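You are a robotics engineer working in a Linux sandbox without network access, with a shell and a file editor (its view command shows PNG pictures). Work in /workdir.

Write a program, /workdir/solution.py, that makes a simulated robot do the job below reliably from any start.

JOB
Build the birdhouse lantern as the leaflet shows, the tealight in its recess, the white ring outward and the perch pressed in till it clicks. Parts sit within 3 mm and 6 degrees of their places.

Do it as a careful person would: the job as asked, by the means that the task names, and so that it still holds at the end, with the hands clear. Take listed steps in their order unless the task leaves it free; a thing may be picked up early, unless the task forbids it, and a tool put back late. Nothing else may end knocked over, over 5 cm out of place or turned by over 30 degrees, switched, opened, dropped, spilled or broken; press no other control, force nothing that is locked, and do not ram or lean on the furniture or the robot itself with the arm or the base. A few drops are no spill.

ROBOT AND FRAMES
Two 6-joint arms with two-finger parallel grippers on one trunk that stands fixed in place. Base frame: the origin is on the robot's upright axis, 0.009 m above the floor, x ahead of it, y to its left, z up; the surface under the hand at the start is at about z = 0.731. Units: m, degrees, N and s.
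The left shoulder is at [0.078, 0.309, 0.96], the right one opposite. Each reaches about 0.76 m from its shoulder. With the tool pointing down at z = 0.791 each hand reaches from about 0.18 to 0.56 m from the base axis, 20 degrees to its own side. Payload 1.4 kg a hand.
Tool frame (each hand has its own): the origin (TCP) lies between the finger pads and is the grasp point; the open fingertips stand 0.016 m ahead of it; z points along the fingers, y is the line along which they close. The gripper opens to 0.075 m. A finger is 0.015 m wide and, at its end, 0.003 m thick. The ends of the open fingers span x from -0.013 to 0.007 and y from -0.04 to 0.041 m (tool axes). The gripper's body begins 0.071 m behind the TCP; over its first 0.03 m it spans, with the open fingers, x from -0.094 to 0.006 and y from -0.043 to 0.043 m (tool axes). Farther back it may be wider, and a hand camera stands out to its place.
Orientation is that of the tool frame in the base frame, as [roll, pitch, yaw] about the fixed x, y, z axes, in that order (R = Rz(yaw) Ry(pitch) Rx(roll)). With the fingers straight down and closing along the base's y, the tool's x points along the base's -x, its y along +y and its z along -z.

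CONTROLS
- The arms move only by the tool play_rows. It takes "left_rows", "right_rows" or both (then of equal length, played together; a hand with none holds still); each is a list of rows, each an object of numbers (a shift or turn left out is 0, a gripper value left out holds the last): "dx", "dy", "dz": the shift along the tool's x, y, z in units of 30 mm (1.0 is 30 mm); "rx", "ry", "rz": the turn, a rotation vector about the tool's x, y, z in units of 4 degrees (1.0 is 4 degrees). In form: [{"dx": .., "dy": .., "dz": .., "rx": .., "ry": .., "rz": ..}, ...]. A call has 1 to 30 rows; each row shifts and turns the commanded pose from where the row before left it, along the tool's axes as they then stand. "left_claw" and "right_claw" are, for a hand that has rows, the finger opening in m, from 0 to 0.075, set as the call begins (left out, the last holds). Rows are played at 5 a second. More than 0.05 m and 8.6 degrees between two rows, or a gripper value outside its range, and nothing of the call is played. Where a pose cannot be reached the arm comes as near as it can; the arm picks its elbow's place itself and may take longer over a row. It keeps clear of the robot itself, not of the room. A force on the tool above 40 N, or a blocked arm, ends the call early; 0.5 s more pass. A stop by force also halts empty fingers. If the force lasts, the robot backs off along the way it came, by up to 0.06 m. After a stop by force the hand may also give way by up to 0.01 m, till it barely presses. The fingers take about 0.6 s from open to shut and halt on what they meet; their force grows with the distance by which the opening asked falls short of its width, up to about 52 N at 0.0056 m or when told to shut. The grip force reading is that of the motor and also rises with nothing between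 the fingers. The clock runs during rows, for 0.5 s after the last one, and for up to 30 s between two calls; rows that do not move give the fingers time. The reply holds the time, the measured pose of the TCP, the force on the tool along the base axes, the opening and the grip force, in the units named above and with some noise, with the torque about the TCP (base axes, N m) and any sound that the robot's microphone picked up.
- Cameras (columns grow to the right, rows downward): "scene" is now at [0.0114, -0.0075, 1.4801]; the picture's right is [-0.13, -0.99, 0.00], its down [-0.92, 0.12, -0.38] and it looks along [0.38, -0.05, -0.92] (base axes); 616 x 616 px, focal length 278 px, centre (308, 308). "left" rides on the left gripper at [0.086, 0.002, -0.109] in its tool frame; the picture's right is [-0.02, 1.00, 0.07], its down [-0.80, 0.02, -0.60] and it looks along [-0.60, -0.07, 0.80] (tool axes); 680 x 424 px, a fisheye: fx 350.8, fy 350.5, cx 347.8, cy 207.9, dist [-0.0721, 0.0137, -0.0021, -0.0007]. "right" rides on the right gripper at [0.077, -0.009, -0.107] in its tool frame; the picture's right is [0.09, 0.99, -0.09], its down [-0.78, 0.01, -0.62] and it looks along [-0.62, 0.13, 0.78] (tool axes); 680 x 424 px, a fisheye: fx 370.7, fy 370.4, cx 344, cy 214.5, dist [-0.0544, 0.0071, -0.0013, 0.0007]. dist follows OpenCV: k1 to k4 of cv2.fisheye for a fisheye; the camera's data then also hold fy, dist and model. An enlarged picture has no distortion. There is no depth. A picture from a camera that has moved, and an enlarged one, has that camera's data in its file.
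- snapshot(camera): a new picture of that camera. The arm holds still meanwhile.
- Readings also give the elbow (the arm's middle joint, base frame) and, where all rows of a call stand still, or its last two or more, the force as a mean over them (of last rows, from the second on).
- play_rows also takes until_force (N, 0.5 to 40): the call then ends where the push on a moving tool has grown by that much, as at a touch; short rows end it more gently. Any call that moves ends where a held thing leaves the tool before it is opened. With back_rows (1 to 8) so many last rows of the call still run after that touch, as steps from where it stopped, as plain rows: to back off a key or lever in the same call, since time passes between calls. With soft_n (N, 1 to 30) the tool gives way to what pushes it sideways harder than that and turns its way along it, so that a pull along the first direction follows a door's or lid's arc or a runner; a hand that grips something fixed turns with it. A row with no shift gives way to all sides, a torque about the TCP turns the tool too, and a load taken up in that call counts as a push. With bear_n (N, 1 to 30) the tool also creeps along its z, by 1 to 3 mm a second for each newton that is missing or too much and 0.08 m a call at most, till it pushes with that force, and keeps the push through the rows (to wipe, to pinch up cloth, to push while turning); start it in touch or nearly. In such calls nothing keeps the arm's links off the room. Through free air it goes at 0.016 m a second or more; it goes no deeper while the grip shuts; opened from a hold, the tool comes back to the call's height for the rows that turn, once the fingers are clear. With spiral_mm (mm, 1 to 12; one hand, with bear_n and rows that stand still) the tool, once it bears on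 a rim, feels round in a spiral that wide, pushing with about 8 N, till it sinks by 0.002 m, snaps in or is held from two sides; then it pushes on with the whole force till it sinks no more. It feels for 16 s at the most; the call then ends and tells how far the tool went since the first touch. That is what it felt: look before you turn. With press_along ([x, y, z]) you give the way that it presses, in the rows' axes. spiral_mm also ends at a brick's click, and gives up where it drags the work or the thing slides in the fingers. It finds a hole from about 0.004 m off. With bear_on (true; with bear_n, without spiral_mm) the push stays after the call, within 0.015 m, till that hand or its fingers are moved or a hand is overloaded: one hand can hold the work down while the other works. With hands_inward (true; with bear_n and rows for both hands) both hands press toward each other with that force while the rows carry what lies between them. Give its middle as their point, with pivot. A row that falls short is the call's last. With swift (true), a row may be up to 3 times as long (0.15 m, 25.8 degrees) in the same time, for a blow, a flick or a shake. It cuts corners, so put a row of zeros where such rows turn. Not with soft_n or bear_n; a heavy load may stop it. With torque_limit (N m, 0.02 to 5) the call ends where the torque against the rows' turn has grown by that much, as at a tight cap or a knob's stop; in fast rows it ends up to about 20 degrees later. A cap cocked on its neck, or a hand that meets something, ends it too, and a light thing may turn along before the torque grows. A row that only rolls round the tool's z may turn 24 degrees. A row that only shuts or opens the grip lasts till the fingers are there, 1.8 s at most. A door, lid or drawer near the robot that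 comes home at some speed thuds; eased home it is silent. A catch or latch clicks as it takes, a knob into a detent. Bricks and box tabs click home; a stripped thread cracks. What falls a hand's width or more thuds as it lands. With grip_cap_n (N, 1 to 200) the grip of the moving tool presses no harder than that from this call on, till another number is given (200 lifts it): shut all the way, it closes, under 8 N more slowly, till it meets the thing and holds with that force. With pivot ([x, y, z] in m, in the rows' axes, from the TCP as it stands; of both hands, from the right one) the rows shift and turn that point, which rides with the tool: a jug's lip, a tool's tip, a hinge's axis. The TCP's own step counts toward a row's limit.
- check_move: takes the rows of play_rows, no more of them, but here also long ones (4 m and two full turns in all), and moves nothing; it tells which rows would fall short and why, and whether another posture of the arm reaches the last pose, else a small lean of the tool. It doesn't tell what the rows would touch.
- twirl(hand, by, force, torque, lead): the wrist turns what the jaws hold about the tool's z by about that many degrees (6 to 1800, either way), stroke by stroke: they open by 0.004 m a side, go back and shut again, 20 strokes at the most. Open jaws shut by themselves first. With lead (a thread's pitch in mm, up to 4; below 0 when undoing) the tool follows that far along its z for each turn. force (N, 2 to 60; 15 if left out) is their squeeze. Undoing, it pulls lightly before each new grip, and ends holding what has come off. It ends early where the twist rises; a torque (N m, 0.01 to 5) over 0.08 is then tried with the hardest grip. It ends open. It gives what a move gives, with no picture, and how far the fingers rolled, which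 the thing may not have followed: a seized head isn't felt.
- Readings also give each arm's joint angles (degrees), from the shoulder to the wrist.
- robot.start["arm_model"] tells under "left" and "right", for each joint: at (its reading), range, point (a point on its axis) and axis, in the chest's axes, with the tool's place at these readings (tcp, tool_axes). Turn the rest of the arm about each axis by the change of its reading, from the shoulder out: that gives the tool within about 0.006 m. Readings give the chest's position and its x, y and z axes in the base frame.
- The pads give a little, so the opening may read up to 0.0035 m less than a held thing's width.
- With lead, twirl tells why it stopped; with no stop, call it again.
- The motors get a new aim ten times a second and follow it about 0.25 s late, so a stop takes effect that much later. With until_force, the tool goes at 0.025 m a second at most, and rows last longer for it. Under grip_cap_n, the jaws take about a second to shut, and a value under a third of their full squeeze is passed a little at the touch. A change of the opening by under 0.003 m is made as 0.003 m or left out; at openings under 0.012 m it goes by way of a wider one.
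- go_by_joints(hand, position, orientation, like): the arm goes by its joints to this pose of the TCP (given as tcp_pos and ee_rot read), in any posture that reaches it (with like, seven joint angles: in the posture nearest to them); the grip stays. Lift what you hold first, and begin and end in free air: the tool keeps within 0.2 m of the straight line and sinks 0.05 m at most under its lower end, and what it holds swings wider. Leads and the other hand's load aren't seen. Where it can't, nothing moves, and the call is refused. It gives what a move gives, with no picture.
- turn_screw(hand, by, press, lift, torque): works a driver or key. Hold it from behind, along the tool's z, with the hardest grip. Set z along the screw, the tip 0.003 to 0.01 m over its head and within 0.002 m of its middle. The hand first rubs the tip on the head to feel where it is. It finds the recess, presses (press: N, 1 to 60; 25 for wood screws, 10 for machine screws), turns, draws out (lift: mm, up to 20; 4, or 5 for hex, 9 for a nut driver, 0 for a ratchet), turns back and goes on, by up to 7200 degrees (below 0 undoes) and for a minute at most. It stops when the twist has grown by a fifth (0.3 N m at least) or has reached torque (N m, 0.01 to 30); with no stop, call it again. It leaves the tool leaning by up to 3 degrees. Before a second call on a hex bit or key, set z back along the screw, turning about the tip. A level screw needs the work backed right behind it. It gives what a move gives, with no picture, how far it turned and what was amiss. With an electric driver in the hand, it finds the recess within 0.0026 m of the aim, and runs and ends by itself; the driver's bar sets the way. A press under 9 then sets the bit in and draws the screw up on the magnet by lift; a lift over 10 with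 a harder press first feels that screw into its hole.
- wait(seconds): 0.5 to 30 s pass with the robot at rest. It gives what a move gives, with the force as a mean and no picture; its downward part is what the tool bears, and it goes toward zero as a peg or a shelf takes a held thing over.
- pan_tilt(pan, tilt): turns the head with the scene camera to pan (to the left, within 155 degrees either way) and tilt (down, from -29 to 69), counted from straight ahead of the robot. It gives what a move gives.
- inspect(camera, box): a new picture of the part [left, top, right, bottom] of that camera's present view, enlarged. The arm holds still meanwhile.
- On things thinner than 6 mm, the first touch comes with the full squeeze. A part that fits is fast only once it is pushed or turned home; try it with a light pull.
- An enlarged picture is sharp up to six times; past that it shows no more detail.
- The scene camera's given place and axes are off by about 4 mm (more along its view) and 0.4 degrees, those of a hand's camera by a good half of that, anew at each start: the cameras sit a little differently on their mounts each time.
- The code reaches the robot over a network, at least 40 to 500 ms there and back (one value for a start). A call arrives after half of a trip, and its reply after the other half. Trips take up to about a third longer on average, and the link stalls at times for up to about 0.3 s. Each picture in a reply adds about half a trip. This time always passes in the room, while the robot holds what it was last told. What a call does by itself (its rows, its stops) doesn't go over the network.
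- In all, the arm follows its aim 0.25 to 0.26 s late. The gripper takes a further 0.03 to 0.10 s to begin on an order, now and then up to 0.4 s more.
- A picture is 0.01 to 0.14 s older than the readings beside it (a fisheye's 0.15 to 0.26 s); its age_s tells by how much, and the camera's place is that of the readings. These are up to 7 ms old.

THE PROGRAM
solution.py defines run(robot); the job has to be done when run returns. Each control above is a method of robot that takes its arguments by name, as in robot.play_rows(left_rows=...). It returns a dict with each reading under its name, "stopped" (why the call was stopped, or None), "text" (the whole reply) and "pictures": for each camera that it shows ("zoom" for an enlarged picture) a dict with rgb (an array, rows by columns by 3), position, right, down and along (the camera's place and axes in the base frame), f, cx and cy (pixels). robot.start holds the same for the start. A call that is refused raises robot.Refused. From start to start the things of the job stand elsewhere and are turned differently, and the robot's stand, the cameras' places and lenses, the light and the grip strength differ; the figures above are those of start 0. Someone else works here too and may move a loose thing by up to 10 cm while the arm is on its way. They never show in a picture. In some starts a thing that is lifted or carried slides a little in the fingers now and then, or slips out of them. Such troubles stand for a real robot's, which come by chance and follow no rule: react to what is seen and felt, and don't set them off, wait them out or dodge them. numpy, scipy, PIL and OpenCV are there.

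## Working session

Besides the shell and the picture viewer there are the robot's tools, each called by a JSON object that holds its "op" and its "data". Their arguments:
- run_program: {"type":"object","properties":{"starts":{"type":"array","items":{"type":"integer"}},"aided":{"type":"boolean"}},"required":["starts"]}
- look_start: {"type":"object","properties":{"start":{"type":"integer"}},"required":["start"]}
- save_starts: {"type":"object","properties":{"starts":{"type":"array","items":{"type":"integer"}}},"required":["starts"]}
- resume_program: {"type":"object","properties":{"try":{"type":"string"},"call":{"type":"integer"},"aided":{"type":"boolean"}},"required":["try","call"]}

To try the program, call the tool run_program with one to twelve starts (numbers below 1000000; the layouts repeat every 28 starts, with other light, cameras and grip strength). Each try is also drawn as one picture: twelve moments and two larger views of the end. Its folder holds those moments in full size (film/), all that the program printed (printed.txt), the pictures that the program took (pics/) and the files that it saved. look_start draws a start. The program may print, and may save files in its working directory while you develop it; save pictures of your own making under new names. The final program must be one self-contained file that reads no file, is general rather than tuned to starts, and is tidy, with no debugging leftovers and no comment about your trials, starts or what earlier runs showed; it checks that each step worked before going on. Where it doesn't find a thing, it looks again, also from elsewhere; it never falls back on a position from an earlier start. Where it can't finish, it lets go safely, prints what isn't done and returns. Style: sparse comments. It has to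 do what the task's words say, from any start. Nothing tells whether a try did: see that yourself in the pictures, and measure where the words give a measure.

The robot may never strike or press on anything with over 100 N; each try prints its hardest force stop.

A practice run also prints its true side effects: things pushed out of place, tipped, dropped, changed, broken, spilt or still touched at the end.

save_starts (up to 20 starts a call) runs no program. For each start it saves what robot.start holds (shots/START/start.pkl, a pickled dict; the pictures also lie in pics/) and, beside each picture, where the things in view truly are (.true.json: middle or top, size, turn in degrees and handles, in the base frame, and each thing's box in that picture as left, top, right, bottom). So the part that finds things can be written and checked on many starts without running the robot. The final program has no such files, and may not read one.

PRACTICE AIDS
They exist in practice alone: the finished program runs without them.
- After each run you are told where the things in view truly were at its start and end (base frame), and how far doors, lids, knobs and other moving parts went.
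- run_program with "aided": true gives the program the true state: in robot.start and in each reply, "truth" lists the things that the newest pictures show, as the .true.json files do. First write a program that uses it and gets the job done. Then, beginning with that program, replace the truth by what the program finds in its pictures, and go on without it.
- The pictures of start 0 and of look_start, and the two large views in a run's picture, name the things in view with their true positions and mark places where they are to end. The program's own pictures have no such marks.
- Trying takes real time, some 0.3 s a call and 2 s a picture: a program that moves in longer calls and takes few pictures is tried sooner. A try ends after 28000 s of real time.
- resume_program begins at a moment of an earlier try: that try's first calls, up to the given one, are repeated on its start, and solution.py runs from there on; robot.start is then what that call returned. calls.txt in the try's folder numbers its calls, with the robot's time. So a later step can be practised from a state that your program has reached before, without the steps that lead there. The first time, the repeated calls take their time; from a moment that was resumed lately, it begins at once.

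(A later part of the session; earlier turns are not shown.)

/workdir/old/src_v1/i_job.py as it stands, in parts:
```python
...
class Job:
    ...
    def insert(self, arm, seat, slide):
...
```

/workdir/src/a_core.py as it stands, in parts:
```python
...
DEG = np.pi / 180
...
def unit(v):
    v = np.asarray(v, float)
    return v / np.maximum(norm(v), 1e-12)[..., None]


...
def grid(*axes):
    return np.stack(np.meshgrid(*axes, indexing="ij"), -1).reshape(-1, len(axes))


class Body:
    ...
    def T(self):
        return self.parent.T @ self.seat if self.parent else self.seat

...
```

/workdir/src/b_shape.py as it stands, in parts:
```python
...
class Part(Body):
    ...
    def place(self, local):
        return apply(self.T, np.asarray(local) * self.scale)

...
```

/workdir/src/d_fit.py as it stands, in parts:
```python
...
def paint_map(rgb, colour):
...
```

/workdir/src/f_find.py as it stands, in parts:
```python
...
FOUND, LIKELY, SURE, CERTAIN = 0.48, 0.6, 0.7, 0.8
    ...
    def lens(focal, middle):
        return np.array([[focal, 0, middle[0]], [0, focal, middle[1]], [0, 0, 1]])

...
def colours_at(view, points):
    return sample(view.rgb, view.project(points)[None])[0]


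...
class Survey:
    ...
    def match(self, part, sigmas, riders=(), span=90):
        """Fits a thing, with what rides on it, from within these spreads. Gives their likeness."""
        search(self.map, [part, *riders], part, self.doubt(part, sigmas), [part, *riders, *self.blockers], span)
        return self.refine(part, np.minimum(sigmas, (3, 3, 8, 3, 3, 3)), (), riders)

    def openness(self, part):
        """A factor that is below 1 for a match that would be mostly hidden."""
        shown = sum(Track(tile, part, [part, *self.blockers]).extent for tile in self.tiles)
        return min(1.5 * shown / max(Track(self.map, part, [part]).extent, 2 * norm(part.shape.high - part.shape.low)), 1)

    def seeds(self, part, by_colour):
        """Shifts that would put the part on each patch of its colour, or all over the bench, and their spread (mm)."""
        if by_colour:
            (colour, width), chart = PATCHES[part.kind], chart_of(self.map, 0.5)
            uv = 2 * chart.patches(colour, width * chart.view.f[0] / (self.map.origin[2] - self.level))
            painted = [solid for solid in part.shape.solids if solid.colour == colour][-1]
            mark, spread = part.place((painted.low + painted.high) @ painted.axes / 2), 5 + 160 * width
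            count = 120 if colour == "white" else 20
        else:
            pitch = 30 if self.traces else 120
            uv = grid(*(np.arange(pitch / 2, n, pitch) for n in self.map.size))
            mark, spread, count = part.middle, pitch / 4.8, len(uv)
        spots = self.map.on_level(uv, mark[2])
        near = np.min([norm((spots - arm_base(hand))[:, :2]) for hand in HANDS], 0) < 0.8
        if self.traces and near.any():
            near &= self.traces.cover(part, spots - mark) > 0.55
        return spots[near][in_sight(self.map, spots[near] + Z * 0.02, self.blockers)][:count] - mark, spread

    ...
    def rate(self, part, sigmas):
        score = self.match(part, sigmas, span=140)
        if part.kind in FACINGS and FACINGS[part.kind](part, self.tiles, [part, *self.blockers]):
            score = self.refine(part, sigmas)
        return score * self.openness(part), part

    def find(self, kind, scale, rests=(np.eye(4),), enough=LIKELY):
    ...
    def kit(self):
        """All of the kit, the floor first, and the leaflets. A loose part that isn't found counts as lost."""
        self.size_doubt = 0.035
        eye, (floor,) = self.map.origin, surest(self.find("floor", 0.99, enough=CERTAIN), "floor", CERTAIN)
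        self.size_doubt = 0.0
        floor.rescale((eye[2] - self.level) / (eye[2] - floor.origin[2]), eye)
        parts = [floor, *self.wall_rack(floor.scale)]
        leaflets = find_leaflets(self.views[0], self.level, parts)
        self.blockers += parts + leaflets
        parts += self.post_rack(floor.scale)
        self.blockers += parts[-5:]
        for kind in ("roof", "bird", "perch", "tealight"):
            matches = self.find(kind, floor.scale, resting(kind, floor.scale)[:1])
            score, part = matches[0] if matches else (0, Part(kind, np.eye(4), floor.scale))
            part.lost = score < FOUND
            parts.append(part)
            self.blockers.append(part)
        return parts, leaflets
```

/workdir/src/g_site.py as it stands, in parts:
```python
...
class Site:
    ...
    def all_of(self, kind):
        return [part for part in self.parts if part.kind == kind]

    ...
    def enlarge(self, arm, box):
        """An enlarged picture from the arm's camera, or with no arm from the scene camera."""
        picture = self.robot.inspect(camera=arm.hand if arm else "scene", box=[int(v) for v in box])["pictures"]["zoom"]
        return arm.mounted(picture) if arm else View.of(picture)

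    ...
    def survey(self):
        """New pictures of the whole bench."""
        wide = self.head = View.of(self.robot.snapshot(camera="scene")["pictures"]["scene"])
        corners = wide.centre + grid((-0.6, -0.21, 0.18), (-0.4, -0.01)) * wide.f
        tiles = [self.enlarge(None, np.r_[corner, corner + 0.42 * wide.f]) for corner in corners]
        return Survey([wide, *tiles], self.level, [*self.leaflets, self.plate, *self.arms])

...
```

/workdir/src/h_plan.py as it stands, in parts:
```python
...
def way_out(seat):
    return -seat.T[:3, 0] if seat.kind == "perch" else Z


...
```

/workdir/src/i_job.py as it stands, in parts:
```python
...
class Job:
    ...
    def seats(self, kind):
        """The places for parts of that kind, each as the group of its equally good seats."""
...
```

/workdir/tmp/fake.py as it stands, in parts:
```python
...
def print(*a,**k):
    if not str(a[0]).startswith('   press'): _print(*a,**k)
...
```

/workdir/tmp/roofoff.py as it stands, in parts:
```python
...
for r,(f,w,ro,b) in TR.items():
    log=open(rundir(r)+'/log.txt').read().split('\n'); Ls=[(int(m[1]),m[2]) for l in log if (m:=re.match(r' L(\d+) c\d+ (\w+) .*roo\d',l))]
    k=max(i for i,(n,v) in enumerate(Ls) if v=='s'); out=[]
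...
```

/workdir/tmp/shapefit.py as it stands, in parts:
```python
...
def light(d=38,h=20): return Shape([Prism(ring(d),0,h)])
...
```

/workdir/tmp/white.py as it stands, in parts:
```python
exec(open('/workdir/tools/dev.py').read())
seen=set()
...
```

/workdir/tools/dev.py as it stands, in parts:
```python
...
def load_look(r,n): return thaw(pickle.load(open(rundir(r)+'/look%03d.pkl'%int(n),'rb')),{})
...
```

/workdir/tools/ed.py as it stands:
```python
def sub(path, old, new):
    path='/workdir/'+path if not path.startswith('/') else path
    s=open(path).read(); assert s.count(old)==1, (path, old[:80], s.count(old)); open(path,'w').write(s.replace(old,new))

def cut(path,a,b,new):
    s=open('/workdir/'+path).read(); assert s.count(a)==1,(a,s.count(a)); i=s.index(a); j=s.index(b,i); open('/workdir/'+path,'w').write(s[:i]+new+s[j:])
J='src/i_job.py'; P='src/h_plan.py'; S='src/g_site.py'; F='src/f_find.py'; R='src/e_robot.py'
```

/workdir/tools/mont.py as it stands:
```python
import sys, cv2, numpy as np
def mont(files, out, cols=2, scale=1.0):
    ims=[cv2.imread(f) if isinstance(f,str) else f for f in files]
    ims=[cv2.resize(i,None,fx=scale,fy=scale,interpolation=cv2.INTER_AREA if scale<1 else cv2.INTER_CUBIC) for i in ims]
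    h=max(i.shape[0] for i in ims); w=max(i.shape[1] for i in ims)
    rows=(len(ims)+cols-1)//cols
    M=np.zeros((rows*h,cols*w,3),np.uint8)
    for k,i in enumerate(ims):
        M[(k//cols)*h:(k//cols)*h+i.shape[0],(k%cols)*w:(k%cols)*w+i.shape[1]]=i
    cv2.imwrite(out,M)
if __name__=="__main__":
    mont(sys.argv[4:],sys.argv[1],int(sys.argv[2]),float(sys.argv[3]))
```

```bash
cd /workdir && cat > tmp/e.py <<'E'
import sys; sys.path.insert(0,'/workdir/tools')
from ed import *
sub(S,'''        corners = wide.centre + grid((-0.6, -0.21, 0.18), (-0.4, -0.01)) * wide.f
        tiles = [self.enlarge(None, np.r_[corner, corner + 0.42 * wide.f]) for corner in corners]
''','''        farthest = np.tan(np.arccos(-wide.T[2, 2]) - 53.5 * DEG)
        corners = wide.centre + grid((-0.645, -0.225, 0.195), (farthest, farthest + 0.42)) * wide.f
        tiles = [self.enlarge(None, np.r_[corner, corner + 0.45 * wide.f]) for corner in corners]
''')
sub(F,'''    def seeds(self, part, by_colour):''','''    def whiteness(self, part):
        """A factor that is below 1 for a match that has no white face in the light."""
        colours = colours_at(self.map, (3 * part.place(part.shape.points) + part.middle) / 4)
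        return min(0.3 + 1.6 * np.quantile(paint_map(colours[None], "white"), 0.75), 1)

    def seeds(self, part, by_colour):''')
sub(F,'''        return score * self.openness(part), part
''','''        return score * self.openness(part) * (self.whiteness(part) if part.kind == "tealight" else 1), part
''')
sub(F,'part.lost = score < FOUND','part.lost = score < LIKELY')
sub(F,"A loose part that isn't found counts as lost.","A loose part that isn't clearly seen counts as lost.")
E
python3 tmp/e.py; grep -n "PLAN.*perch" runs/068_start389/log.txt | cut -c1-150; awk '/PLAN.*perch/{n++} n==1' runs/068_start389/log.txt | sed -E 's/ (pos|low|tea|flo|gab)[0-9]+//g' | cut -c1-200
```

```text
231:PLAN c729 t1563 cpu105 perch 2.9 right [[-34.0, 0.0, 0.0]] pitch 0 0 skew 0/0 slide 0 [ 0. -2.] 
265:PLAN c831 t1804 cpu118 perch 4.3 right [[-31.0, -0.0, 1.0]] pitch 22 1 skew 0/0 slide 0 [ 0. -2.] 
269:PLAN c845 t1909 cpu175 perch 11.2 right [[-34.0, 0.0, 0.0]] pitch 40 40 skew 0/0 slide 0.0 [ 310. -300.] RELAY
275:PLAN c856 t1932 cpu176 perch 7.5 right [[-18.0, -0.0, 5.0]] pitch 40 40 skew 0/0 slide 0.0 [ 310. -300.] RELAY
278:PLAN c867 t1965 cpu186 perch 6.3 right [[-34.0, 0.0, 0.0]] pitch -20 -18 skew 0/0 slide 0 [ 0. -2.] 
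349:PLAN c1106 t2861 cpu212 perch 4.9 right [[-34.0, 0.0, 2.0]] pitch 22 -23 skew 0/0 slide 0 [ 0. -2.] 
PLAN c729 t1563 cpu105 perch 2.9 right [[-34.0, 0.0, 0.0]] pitch 0 0 skew 0/0 slide 0 [ 0. -2.] 
 L122 c732 r per90 r[0.1 -1.5 -0.3 | -0.4 -0.1 -0.1] per[0.0 0.8 0.1 | 0.0 0.0 -0.0]
 L123 c734 r per92
  grip c737 16.0 mm 49.9 N
 L124 c739 r per*86 per*[-1.7 -0.1 0.0 | -0.1 -1.0 -0.2]
 L125 c744 slr ent98 per*89 r[0.3 -0.7 1.3 | 0.2 0.0 -0.2] per*[0.5 -0.2 -1.3 | -0.1 0.5 -0.1]
  grip c746 0.0 mm 34.0 N
 L126 c750 slr ent97 per*80 l[2.0 1.1 -0.5 | 0.6 -0.2 -0.7]
   miss [-0.0, 1.1, 22.0] [0.2, 0.4, 0.3] [-1, 1, 1]
 L127 c756 slr ent96 per*77
   miss [-0.0, -0.9, 3.5] [-0.3, 0.1, 0.1] [1, -3, 3]
 L128 c765 lr ent73 r[0.9 -2.3 -1.0 | 0.1 0.6 -0.6]
   miss [-0.1, -1.4, -0.8] [0.9, 0.5, -0.1] [1, 0, 4]
 L129 c770 slr ent96 per*80 r[-0.5 1.4 0.9 | -0.0 0.0 0.1]
   miss [-0.4, 0.8, 1.0] [-1.2, -0.1, -0.1] [-1, 2, -2]
 L130 c779 lr ent71 r[1.2 -2.9 -1.6 | -0.1 0.5 -0.6]
   miss [-1.5, -2.4, -0.2] [0.8, 0.1, -0.0] [2, -1, 4]
 L131 c785 slr ent97 per*86
   miss [0.0, 0.3, 3.9] [-1.4, -0.3, 0.1] [0, 1, 0]
 L132 c790 lr ent52 r[0.4 -1.7 -1.4 | -0.2 -0.2 0.1]
   miss [0.4, -3.7, -1.5] [1.4, 0.6, -0.2] [2, -2, 3]
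 L133 c793 lr ent51 r[-0.7 -1.8 -0.8 | 0.7 0.3 0.3] low[0.2 2.0 0.0 | -0.0 0.0 0.1]
   miss [-0.4, -2.4, -2.9] [0.9, -0.2, -0.3] [2, -2, 4]
 L134 c797 lr ent64 l[1.3 2.2 -0.8 | 0.4 0.2 0.5] r[2.1 -2.2 -1.5 | -0.6 -1.1 0.2] flo[-2.3 1.0 0.0 | -0.0 -0.0 -0.5]
   miss [0.2, -3.5, -2.2] [1.2, 0.6, -0.2] [2, -3, 7]
 L135 c802 lr ent82 l[1.3 3.0 -2.5 | 0.3 0.5 0.9] r[4.2 -3.8 -1.0 | -0.9 -1.4 -0.3] flo[-2.2 1.6 0.0 | -0.0 -0.0 -0.7] low[-0.1 -1.2 -0.0 | 0.0 -0.8 -0.0]
   miss [-0.3, -3.6, -1.8] [-0.1, 0.6, 0.0] [2, -2, 11]
 L136 c807 lr ent85 l[1.3 4.8 -3.3 | 0.5 0.8 1.2] r[5.3 -6.3 0.0 | -0.5 -1.6 -0.5] flo[-1.3 1.7 0.0 | -0.0 -0.0 -0.1]
   miss [-1.1, -2.8, -2.2] [-0.5, 0.3, -0.1] [-2, -1, 17]
 L137 c812 lr ent89 l[0.3 5.6 -4.9 | 0.6 0.9 1.3] r[7.1 -8.3 0.9 | -0.6 -1.8 -0.9] flo[-0.7 1.5 0.0 | -0.0 -0.0 -0.1]
   miss [-0.3, -3.1, -2.5] [-0.2, 0.2, -0.3] [-3, 1, 23]
 L138 c817 lr ent88 l[-1.5 6.1 -5.9 | 0.8 1.1 0.9] r[9.6 -10.8 0.8 | -0.4 -0.7 -2.3]
   miss [1.1, -4.5, -2.2] [-0.6, 0.0, -0.2] [-1, 0, 29]
Setback: the perch did not click
```

```bash
cd /workdir && grep -c whiteness src/f_find.py; cat tools/look.py | cut -c1-240; sed -n '278,348p' runs/068_start389/log.txt | sed -E 's/ (pos|low|tea|flo|gab)[0-9]+//g; s/ [a-z*]+\[[^]]*\]//g' | tr -d '\n' | sed -E 's/ L([0-9])/\nL\1/g; s/   miss//g; s/,//g' | cut -c1-150; python3 tools/look.py 068_start389 127 128 132 near
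```

```text
2
"look.py run(start no. or folder) n... [raw] [big] [full] : replays looks with the present code"
import os; os.path.exists("/workdir/tmp/a.png") and os.remove("/workdir/tmp/a.png")
exec(open('/workdir/tools/dev.py').read())
ims=[]; A=sys.argv[2:]; size=800 if 'big' in A else 520
for n in [a for a in A if a.isdigit()]:
    job,(views,parts,unsure,*more)=load_look(sys.argv[1],n); s=job.site
    r=s.study(views,parts,unsure,*more) if 'raw' not in A else {}
    print(n,' '.join('%s%.0f'%(short(p),q*100) for p,q in r.items()))
    for v in views:
        ts=s.tracks(v,parts)
        for t in ts: t.search(0.0003); t.misses()
        print('   ',v.chain[-1].hand[0] if v.parent else 's',' '.join('%s %.0f/%.0f/%.0f'%(short(t.part),t.support*100,t.paint()*100,t.extent*1000) for t in ts))
        ims.append(overlay(v,[] if 'bare' in A else parts,[*s.things,*s.arms],size=size,crop=False if 'full' in A else (unsure if 'near' in A else parts),pad=40))
mont(ims,'/workdir/tmp/a.png',min(len(ims),2 if size>600 else 3))
PLAN c867 t1965 cpu186 perch 6.3 right [[-34.0 0.0 0.0]] pitch -20 -18 skew 0/0 slide 0 [ 0. -2.] 
L144 c871 sr per54
L145 c873 r per39  grip c876 15.7 mm 50.2 N
L146 c878 r per*42
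L147 c883 slr ent96 per*66  grip c885 0.0 mm 34.1 N
L148 c889 slr ent97 per*65 [1.6 3.6 19.8] [-0.5 0.1 0.2] [-2 1 -3]
L149 c896 slr ent97 per*45 [-1.4 0.3 7.1] [0.4 0.0 0.0] [3 -2 3]  !c903 stopped in row 6 (right hand): the force on the tool changed by as much as was
L150 c907 lr ent28 per*48 [0.6 0.2 3.8] [0.8 -0.7 -0.2] [2 -1 3]
L151 c912 slr ent75 per*43 [-1.9 -2.0 3.8] [0.8 0.2 -0.2] [4 -3 5]  !c919 stopped in row 8 (right hand): the force on the tool changed by as much as w
L152 c923 lr ent87 per*50 [2.2 -5.8 4.0] [-1.3 0.6 1.0] [2 -1 4]
L153 c930 slr ent96 per*47 [-2.8 -0.7 5.5] [1.0 -0.2 0.1] [2 -2 4]  !c937 stopped in row 5 (right hand): the force on the tool changed by as much as w
L154 c941 lr ent75 per*45 [-0.6 -2.3 4.1] [-2.1 -0.6 0.4] [2 -1 4]
L155 c948 slr ent97 per*46 [-1.6 -0.4 5.3] [1.2 -0.1 0.1] [1 0 2]  !c955 stopped in row 7 (right hand): the force on the tool changed by as much as wa
L156 c959 lr ent71 per*51 [0.9 -2.1 4.2] [-2.1 -0.5 0.6] [2 -1 4]
L157 c965 slr ent97 per*50 [0.1 -0.4 5.3] [0.4 -0.2 0.0] [-1 1 -3]  !c970 stopped in row 6 (right hand): the force on the tool changed by as much as w
L158 c974 lr ent64 per*57 [0.7 -0.7 4.2] [-1.9 -1.1 0.7] [3 -2 5]
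L159 c980 slr ent97 per*50 [-0.6 -0.5 5.4] [0.4 0.3 -0.3] [-3 2 -3]
L160 c989 lr ent75 per*51 [-0.5 -3.0 4.2] [-1.0 0.1 0.5] [3 -1 7]
L161 c996 slr ent69 per*46 [-1.5 -3.0 4.4] [0.5 -1.6 -0.6] [1 -1 2]
L162 c1005 lr ent67 per*63 [1.0 1.3 1.7] [-0.7 -1.0 0.5] [1 0 8]
L163 c1012 slr ent96 per*53 [1.4 1.3 5.2] [0.9 1.3 0.5] [-2 0 -2]  !c1019 stopped in row 2 (right hand): the force on the tool changed by as much as w
L164 c1023 lr ent87 per*51 [-0.2 -0.9 4.1] [-1.6 -0.3 0.2] [2 -2 4]
L165 c1030 slr ent97 per*51 [1.5 -1.0 4.9] [0.9 0.6 0.0] [1 -1 2]  !c1037 stopped in row 3 (right hand): the force on the tool changed by as much as w
L166 c1041 lr ent80 per*47 [0.4 -1.4 5.6] [-0.2 0.5 -0.0] [3 -1 5]
L167 c1047 slr ent95 per*50 [0.3 -0.8 5.2] [0.4 -0.4 -0.4] [3 -2 2]  !c1054 stopped in row 4 (right hand): the force on the tool changed by as much as
L168 c1058 lr ent72 per*45 [0.7 0.1 5.2] [-0.0 -0.1 0.3] [0 0 3]
L169 c1063 slr ent96 per*46 [-0.0 0.6 5.4] [0.1 -0.1 -0.0] [-2 2 -2]
L170 c1072 lr ent82 per*60 [-1.2 2.3 1.6] [-0.5 -1.0 0.5] [3 -2 7]
L171 c1079 slr ent95 per*49 [1.4 1.4 5.2] [0.6 1.8 0.0] [-2 2 0]  !c1086 stopped in row 7 (right hand): the force on the tool changed by as much as wa
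L172 c1090 lr ent77 per*52 [1.3 -7.2 4.3] [-2.3 -1.7 0.5] [-1 -1 1]Setback: the perch does not go inSetback: the left arm met something on its way  !c
127 flo91 gab94 ent97 low81 low89 pos95 pos96 pos94 pos97 tea79 per*73
    s flo 94/97/314 gab 95/99/336 ent 98/100/392 low 94/77/294 low 98/83/213 pos 97/100/217 pos 99/100/191 pos 96/100/244 pos 95/100/236 tea 99/76/73 per* 93/78/58
    l flo 79/95/330 gab 85/80/417 ent 95/83/150 low 41/0/32 low 100/67/34 pos 94/100/207 pos 75/100/88 pos 91/100/100 pos 99/100/168
    r flo 74/100/71 ent 90/81/147 low 71/92/152 low 81/83/72 pos 90/100/274 pos 92/100/52 tea 58/91/101
128 flo68 gab70 ent74 low73 low67 pos84 pos63 pos91 pos91 tea63
    l flo 74/91/331 gab 84/76/421 ent 92/72/151 low 31/100/34 low 84/86/20 pos 87/100/206 pos 67/100/80 pos 71/100/85 pos 95/100/162
    r flo 68/100/85 ent 92/68/140 low 78/94/200 low 79/85/82 pos 93/100/274 pos 58/100/59 tea 74/87/108
132 flo69 gab68 ent54 low66 low68 pos83 pos54 pos68 pos86 tea45
    l flo 74/87/333 gab 79/78/420 ent 89/38/155 low 44/0/56 low 90/66/37 pos 85/100/201 pos 56/100/76 pos 68/100/113 pos 88/100/158
    r flo 69/100/80 ent 23/53/127 low 73/92/191 low 75/96/88 pos 68/100/216 pos 15/100/44 tea 52/93/115
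```

View /workdir/tmp/a.png

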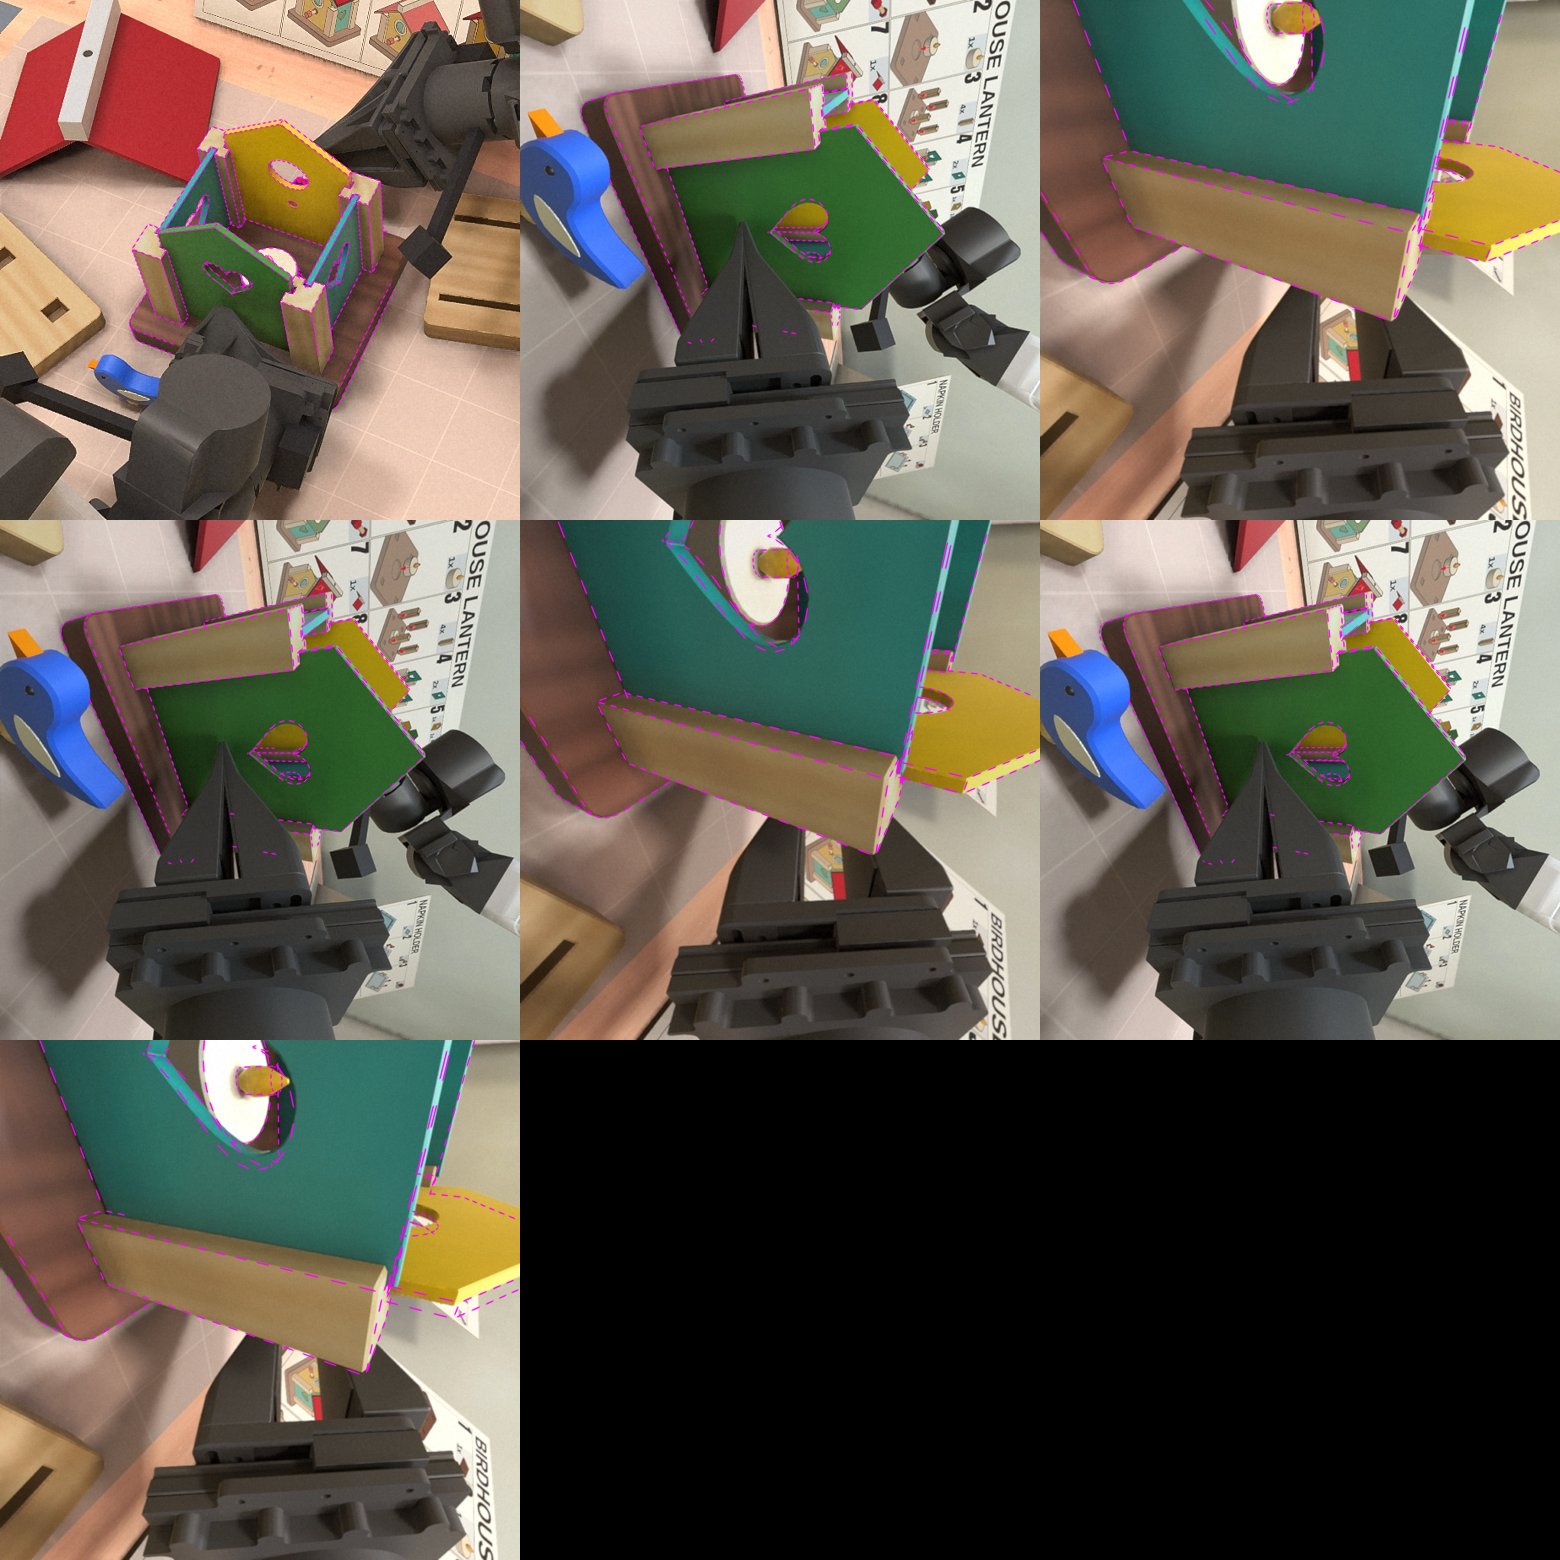

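```bash
cd /workdir; sed -n '265,277p' runs/068_start389/log.txt | cut -c1-200; python3 tools/look.py 068_start389 139 141 142 144 146 near | cut -c1-100; python3 -c "
import cv2; a=cv2.imread('/workdir/tmp/a.png'); cv2.imwrite('/workdir/tmp/a.png',cv2.resize(a,None,fx=.7,fy=.7,interpolation=cv2.INTER_AREA))"
```

```text
PLAN c831 t1804 cpu118 perch 4.3 right [[-31.0, -0.0, 1.0]] pitch 22 1 skew 0/0 slide 0 [ 0. -2.] 
  !c833 heard: thud stopped in row 15 (right hand): the held thing left the tool; the commanded pose is now the measured one
Setback: the perch slipped out of the fingers
HUNT c845 perch / 6 49 56 12 30 13 / 0 85 None [612. -94. 740.] lean 0  49s
PLAN c845 t1909 cpu175 perch 11.2 right [[-34.0, 0.0, 0.0]] pitch 40 40 skew 0/0 slide 0.0 [ 310. -300.] RELAY
 L139 c849 r per44 r[-2.8 -0.9 -3.6 | -0.1 0.8 -0.5] per[11.2 -0.0 -0.2 | -0.0 0.0 8.4]
 L140 c851 r per41 r[-1.4 1.1 -0.1 | 0.3 0.4 -0.1]
  grip c854 15.7 mm 50.1 N
 L141 c856 r per*64 per*[-8.8 -0.4 9.3 | -0.0 -0.1 -0.1]
Setback: the perch does not sit in the hand as planned
PLAN c856 t1932 cpu176 perch 7.5 right [[-18.0, -0.0, 5.0]] pitch 40 40 skew 0/0 slide 0.0 [ 310. -300.] RELAY
 L142 c860 slr flo96 per*64 per*[-0.6 0.1 0.7 | 0.4 -0.0 -0.2]
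 L143 c867 sr per49 per[0.9 0.4 -0.0 | -0.0 0.0 0.7]
139 per45
    r per 58/61/327
141 per*65
    r per* 66/100/264
142 flo95 per*64
    s flo 97/97/585 per* 68/30/121
    l flo 95/95/228 per* 72/67/217
    r flo 96/100/172 per* 64/100/243
144 per42
    s per 51/64/250
    r per 39/55/291
146 per*42
    r per* 57/58/263
```

View /workdir/tmp/a.png

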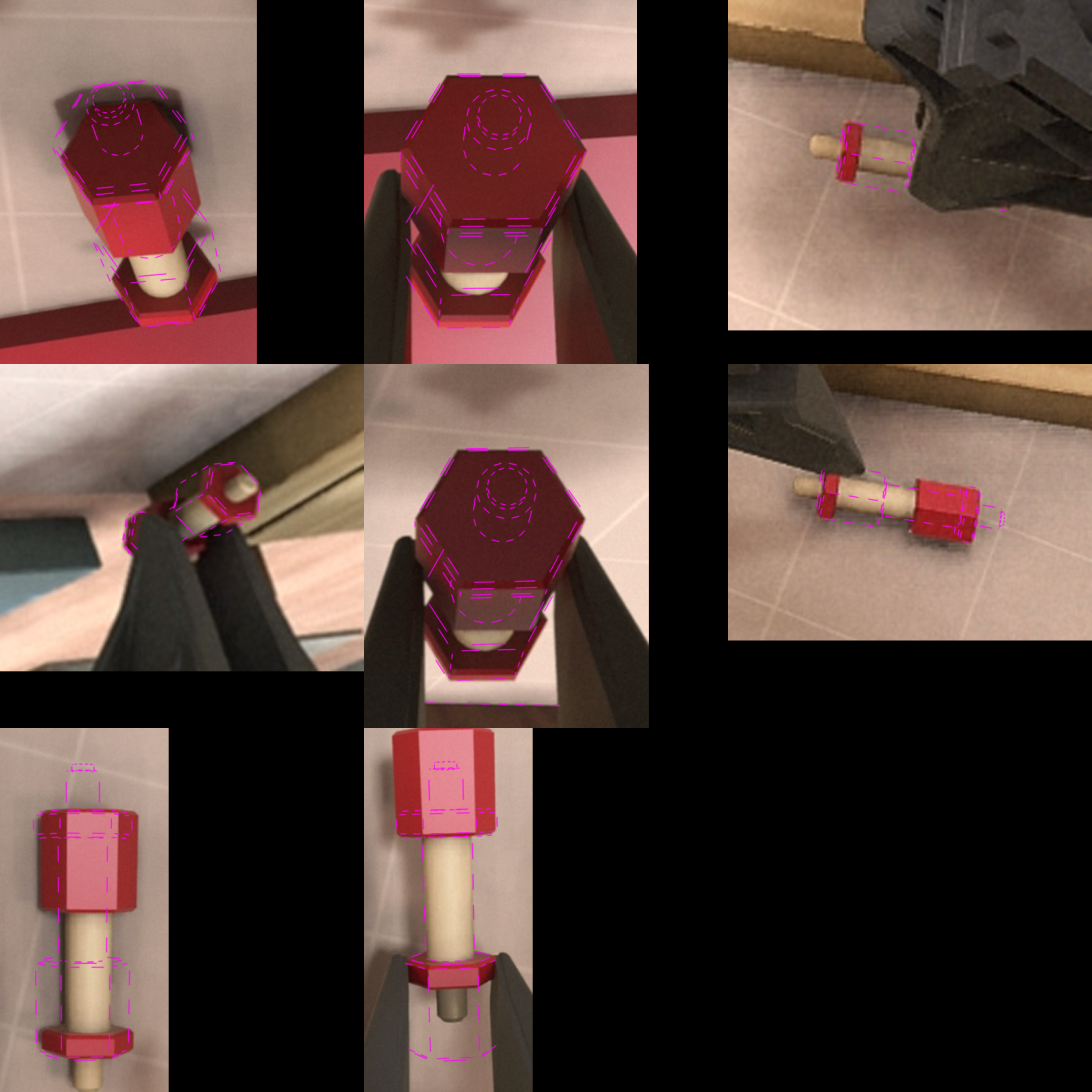

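```bash
cd /workdir && cat > tmp/press.py <<'E'
exec(open('/workdir/tools/dev.py').read())
import re
for d in sorted(glob.glob('runs/'+(sys.argv[1] if sys.argv[1:] else '06[0-8]')+'_start*')):
    L=open(d+'/log.txt').read().split('\n'); out=[]; on=False; first=None
    for i,l in enumerate(L):
        if l.startswith('PLAN'): on=' perch ' in l and 'RELAY' not in l
        if not on: continue
        if l.startswith('   miss'):
            m=re.match(r' L(\d+) c\d+ (\w+)',L[i-1]); v=[float(x) for x in re.findall(r'-?[\d.]+',l)]
            if not m or v[2]>12: continue
            first=first or int(m[1])
            out.append(('|' if 's' in m[2] else '')+'%.1f,%.1f,%.1f'%tuple(v[:3])+('/%d'%v[-1] if 's' not in m[2] else ''))
        elif 'snap' in l: out.append('SNAP')
        elif l.startswith('Setback') and out: out.append('FAIL'); break
    if first:
        job,_=load_look(d[5:],first); p,=job.site.all_of('perch'); seat=job.seats('perch')[0][0]; w=way_out(seat); a=p.parent
        print(d[14:],'s%.1f y%.1f'%(unit(a.lens.origin-seat.origin)@w,abs(a.T[2,1])),' '.join(o for o in out if o[0]!='|').replace('-0.0','0').replace('0.','.'))
E
python3 tmp/press.py | cut -c1-250
```

```text
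58 s1.0 y0.9 1.8,2.5,-.9/2 0,.9,-5.6/2 .5,1.8,-6.8/4 SNAP
62 s1.0 y0.0 .5,.6,-5.1/4 .9,.7,-6.5/9 .3,.2,-6.3/11 SNAP
66 s-0.3 y0.9 .2,-.6,-.7/4 -4.0,-3.7,-1.0/3 -.8,.3,-5.3/3 -1.6,.4,-6.2/7 -1.0,-.2,-6.3/10 SNAP
71 s1.0 y0.0 .6,.8,-4.4/3 0,.9,-6.1/8 .4,-.3,-6.0/12 SNAP
73 s1.0 y0.0 -.8,-.5,-1.8/2 -.3,-.2,-5.2/1 .8,2.1,-7.5/1 .2,.9,-6.7/10 SNAP
82 s-0.4 y0.0 -1.2,-1.1,-.3/3 -1.1,.1,-1.3/3 1.6,.6,-2.0/4 -3.5,1.6,-.3/3 3.4,-.3,-1.4/3 1.7,-.4,-.3/5 -.5,.3,-6.1/3 .2,.5,-6.1/0 SNAP
202 s-0.4 y0.9 1.7,-3.0,.1/2 .1,-.2,-5.4/2 .2,-.9,-4.8/5 -.5,-.7,-5.7/10 SNAP
206 s1.0 y0.0 .5,.8,-4.2/4 .9,-.2,-6.0/10 .4,-1.0,-5.9/14 SNAP
207 s1.0 y0.9 .2,2.3,-1.7/4 -1.0,1.4,-7.0/5 -.4,1.5,-6.9/8 -.4,.6,-7.1/14 SNAP
214 s1.0 y0.0 -.3,-.3,-2.5/3 0,.4,-6.9/7 .3,-.3,-7.7/9 SNAP
217 s1.0 y0.0 .5,1.1,-4.2/4 .5,1.2,-5.2/9 SNAP
211 s1.0 y0.0 -.3,1.5,-5.0/4 .4,1.1,-5.8/1 .4,-1.3,-5.6/17 SNAP
213 s1.0 y0.0 -1.6,-.7,-2.3/3 -.2,1.0,-6.5/4 .5,-.1,-5.9/7 SNAP
239 s1.0 y0.0 2.7,3.2,-5.7/2 1.1,1.3,-6.1/8 SNAP
242 s1.0 y0.0 .2,1.1,-4.4/3 .8,1.7,-6.4/9 .6,-.5,-7.2/9 SNAP
245 s1.0 y0.0 -.1,1.2,-4.4/4 .2,.8,-6.3/4 .0,-1.2,-6.2/10 SNAP
248 s1.0 y0.0 .7,1.8,-4.2/3 -.7,2.4,-6.9/7 SNAP
267 s1.0 y0.0 .1,-.1,-5.0/3 .0,-.2,-5.8/3 .3,-.5,-5.7/14 SNAP
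270 s1.0 y0.0 .6,1.3,-2.4/2 .6,2.4,-7.7/4 .1,.4,-7.5/10 -.5,-1.9,-8.8/13 SNAP
273 s1.0 y0.0 1.9,2.0,-2.6/4 .4,.8,-5.5/11 -.1,-2.6,-5.6/16 SNAP
276 s1.0 y0.0 -.1,.8,-1.4/2 .5,.4,-3.9/3 0,.6,-4.8/6 .8,-.5,-4.6/15 1.0,-4.5,-5.3/16 1.3,-5.6,-6.6/22 SNAP
295 s1.0 y0.0 .1,1.1,-5.5/4 -1.4,1.7,-6.8/8 -.1,.0,-6.9/18 SNAP
298 s1.0 y0.0 -.5,.6,-5.9/2 -2.0,2.8,-9.6/1 -.9,1.0,-13.7/11 .5,.0,-16.7/19 2.1,.7,-19.9/20 3.6,.4,-22.7/26 SNAP
314 s-0.3 y0.9 -1.0,-1.8,-.4/2 .6,-2.6,.1/4 -3.1,-1.2,-.2/2 .4,-3.5,.6/2 -1.3,.7,-2.7/2 -1.1,.2,-6.2/4 SNAP
319 s1.0 y0.0 -.3,-.5,-4.8/6 -.3,.3,-5.2/4 -.2,-1.0,-5.0/16 -.3,-3.6,-5.6/24 -1.0,-8.7,-6.1/35 FAIL
323 s1.0 y0.0 .5,.8,-3.6/4 1.2,1.1,-7.4/8 SNAP
325 s1.0 y0.0 0,.1,-4.6/2 -.8,.9,-5.3/3 -.3,-.1,-6.1/9 SNAP
326 s1.0 y0.0 -.9,1.0,-1.5/0 -.3,.8,-6.9/2 .3,1.6,-7.7/5 SNAP
329 s1.0 y0.0 -.1,.6,-4.2/3 .9,1.0,-5.0/9 -.1,-.3,-5.0/14 SNAP
332 s1.0 y0.0 .3,.5,-4.5/3 0,1.4,-7.1/8 .2,-.2,-7.6/14 SNAP
368 s1.0 y0.0 -1.1,.0,-2.7/1 .0,.9,-6.6/4 SNAP
369 s-0.3 y0.9 1.5,-2.0,-.4/4 .3,-4.2,.0/3 -.1,-2.7,.9/-2 1.0,-2.3,.4/5 -.2,-2.0,.6/4 .6,-3.8,.5/5 1.6,.2,-.9/3 -1.9,-1.1,.1/4 .5,-2.2,.6/5 .1,.3,-5.4/3 .7,1.3,-5.7/6 .5,0,-6.5/10 .5,-.2,-6.1/14 SNAP
375 s1.0 y0.0 .5,.6,-3.7/4 2.4,1.4,-6.0/4 .8,-.1,-5.6/9 SNAP
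381 s1.0 y0.0 -.4,-.4,-4.9/2 -.5,1.5,-6.4/3 SNAP
389 s-0.3 y0.9 -.1,-1.4,-.8/4 -1.5,-2.4,-.2/4 .4,-3.7,-1.5/3 -.4,-2.4,-2.9/4 .2,-3.5,-2.2/7 -.3,-3.6,-1.8/11 -1.1,-2.8,-2.2/17 -.3,-3.1,-2.5/23 1.1,-4.5,-2.2/29 FAIL
```

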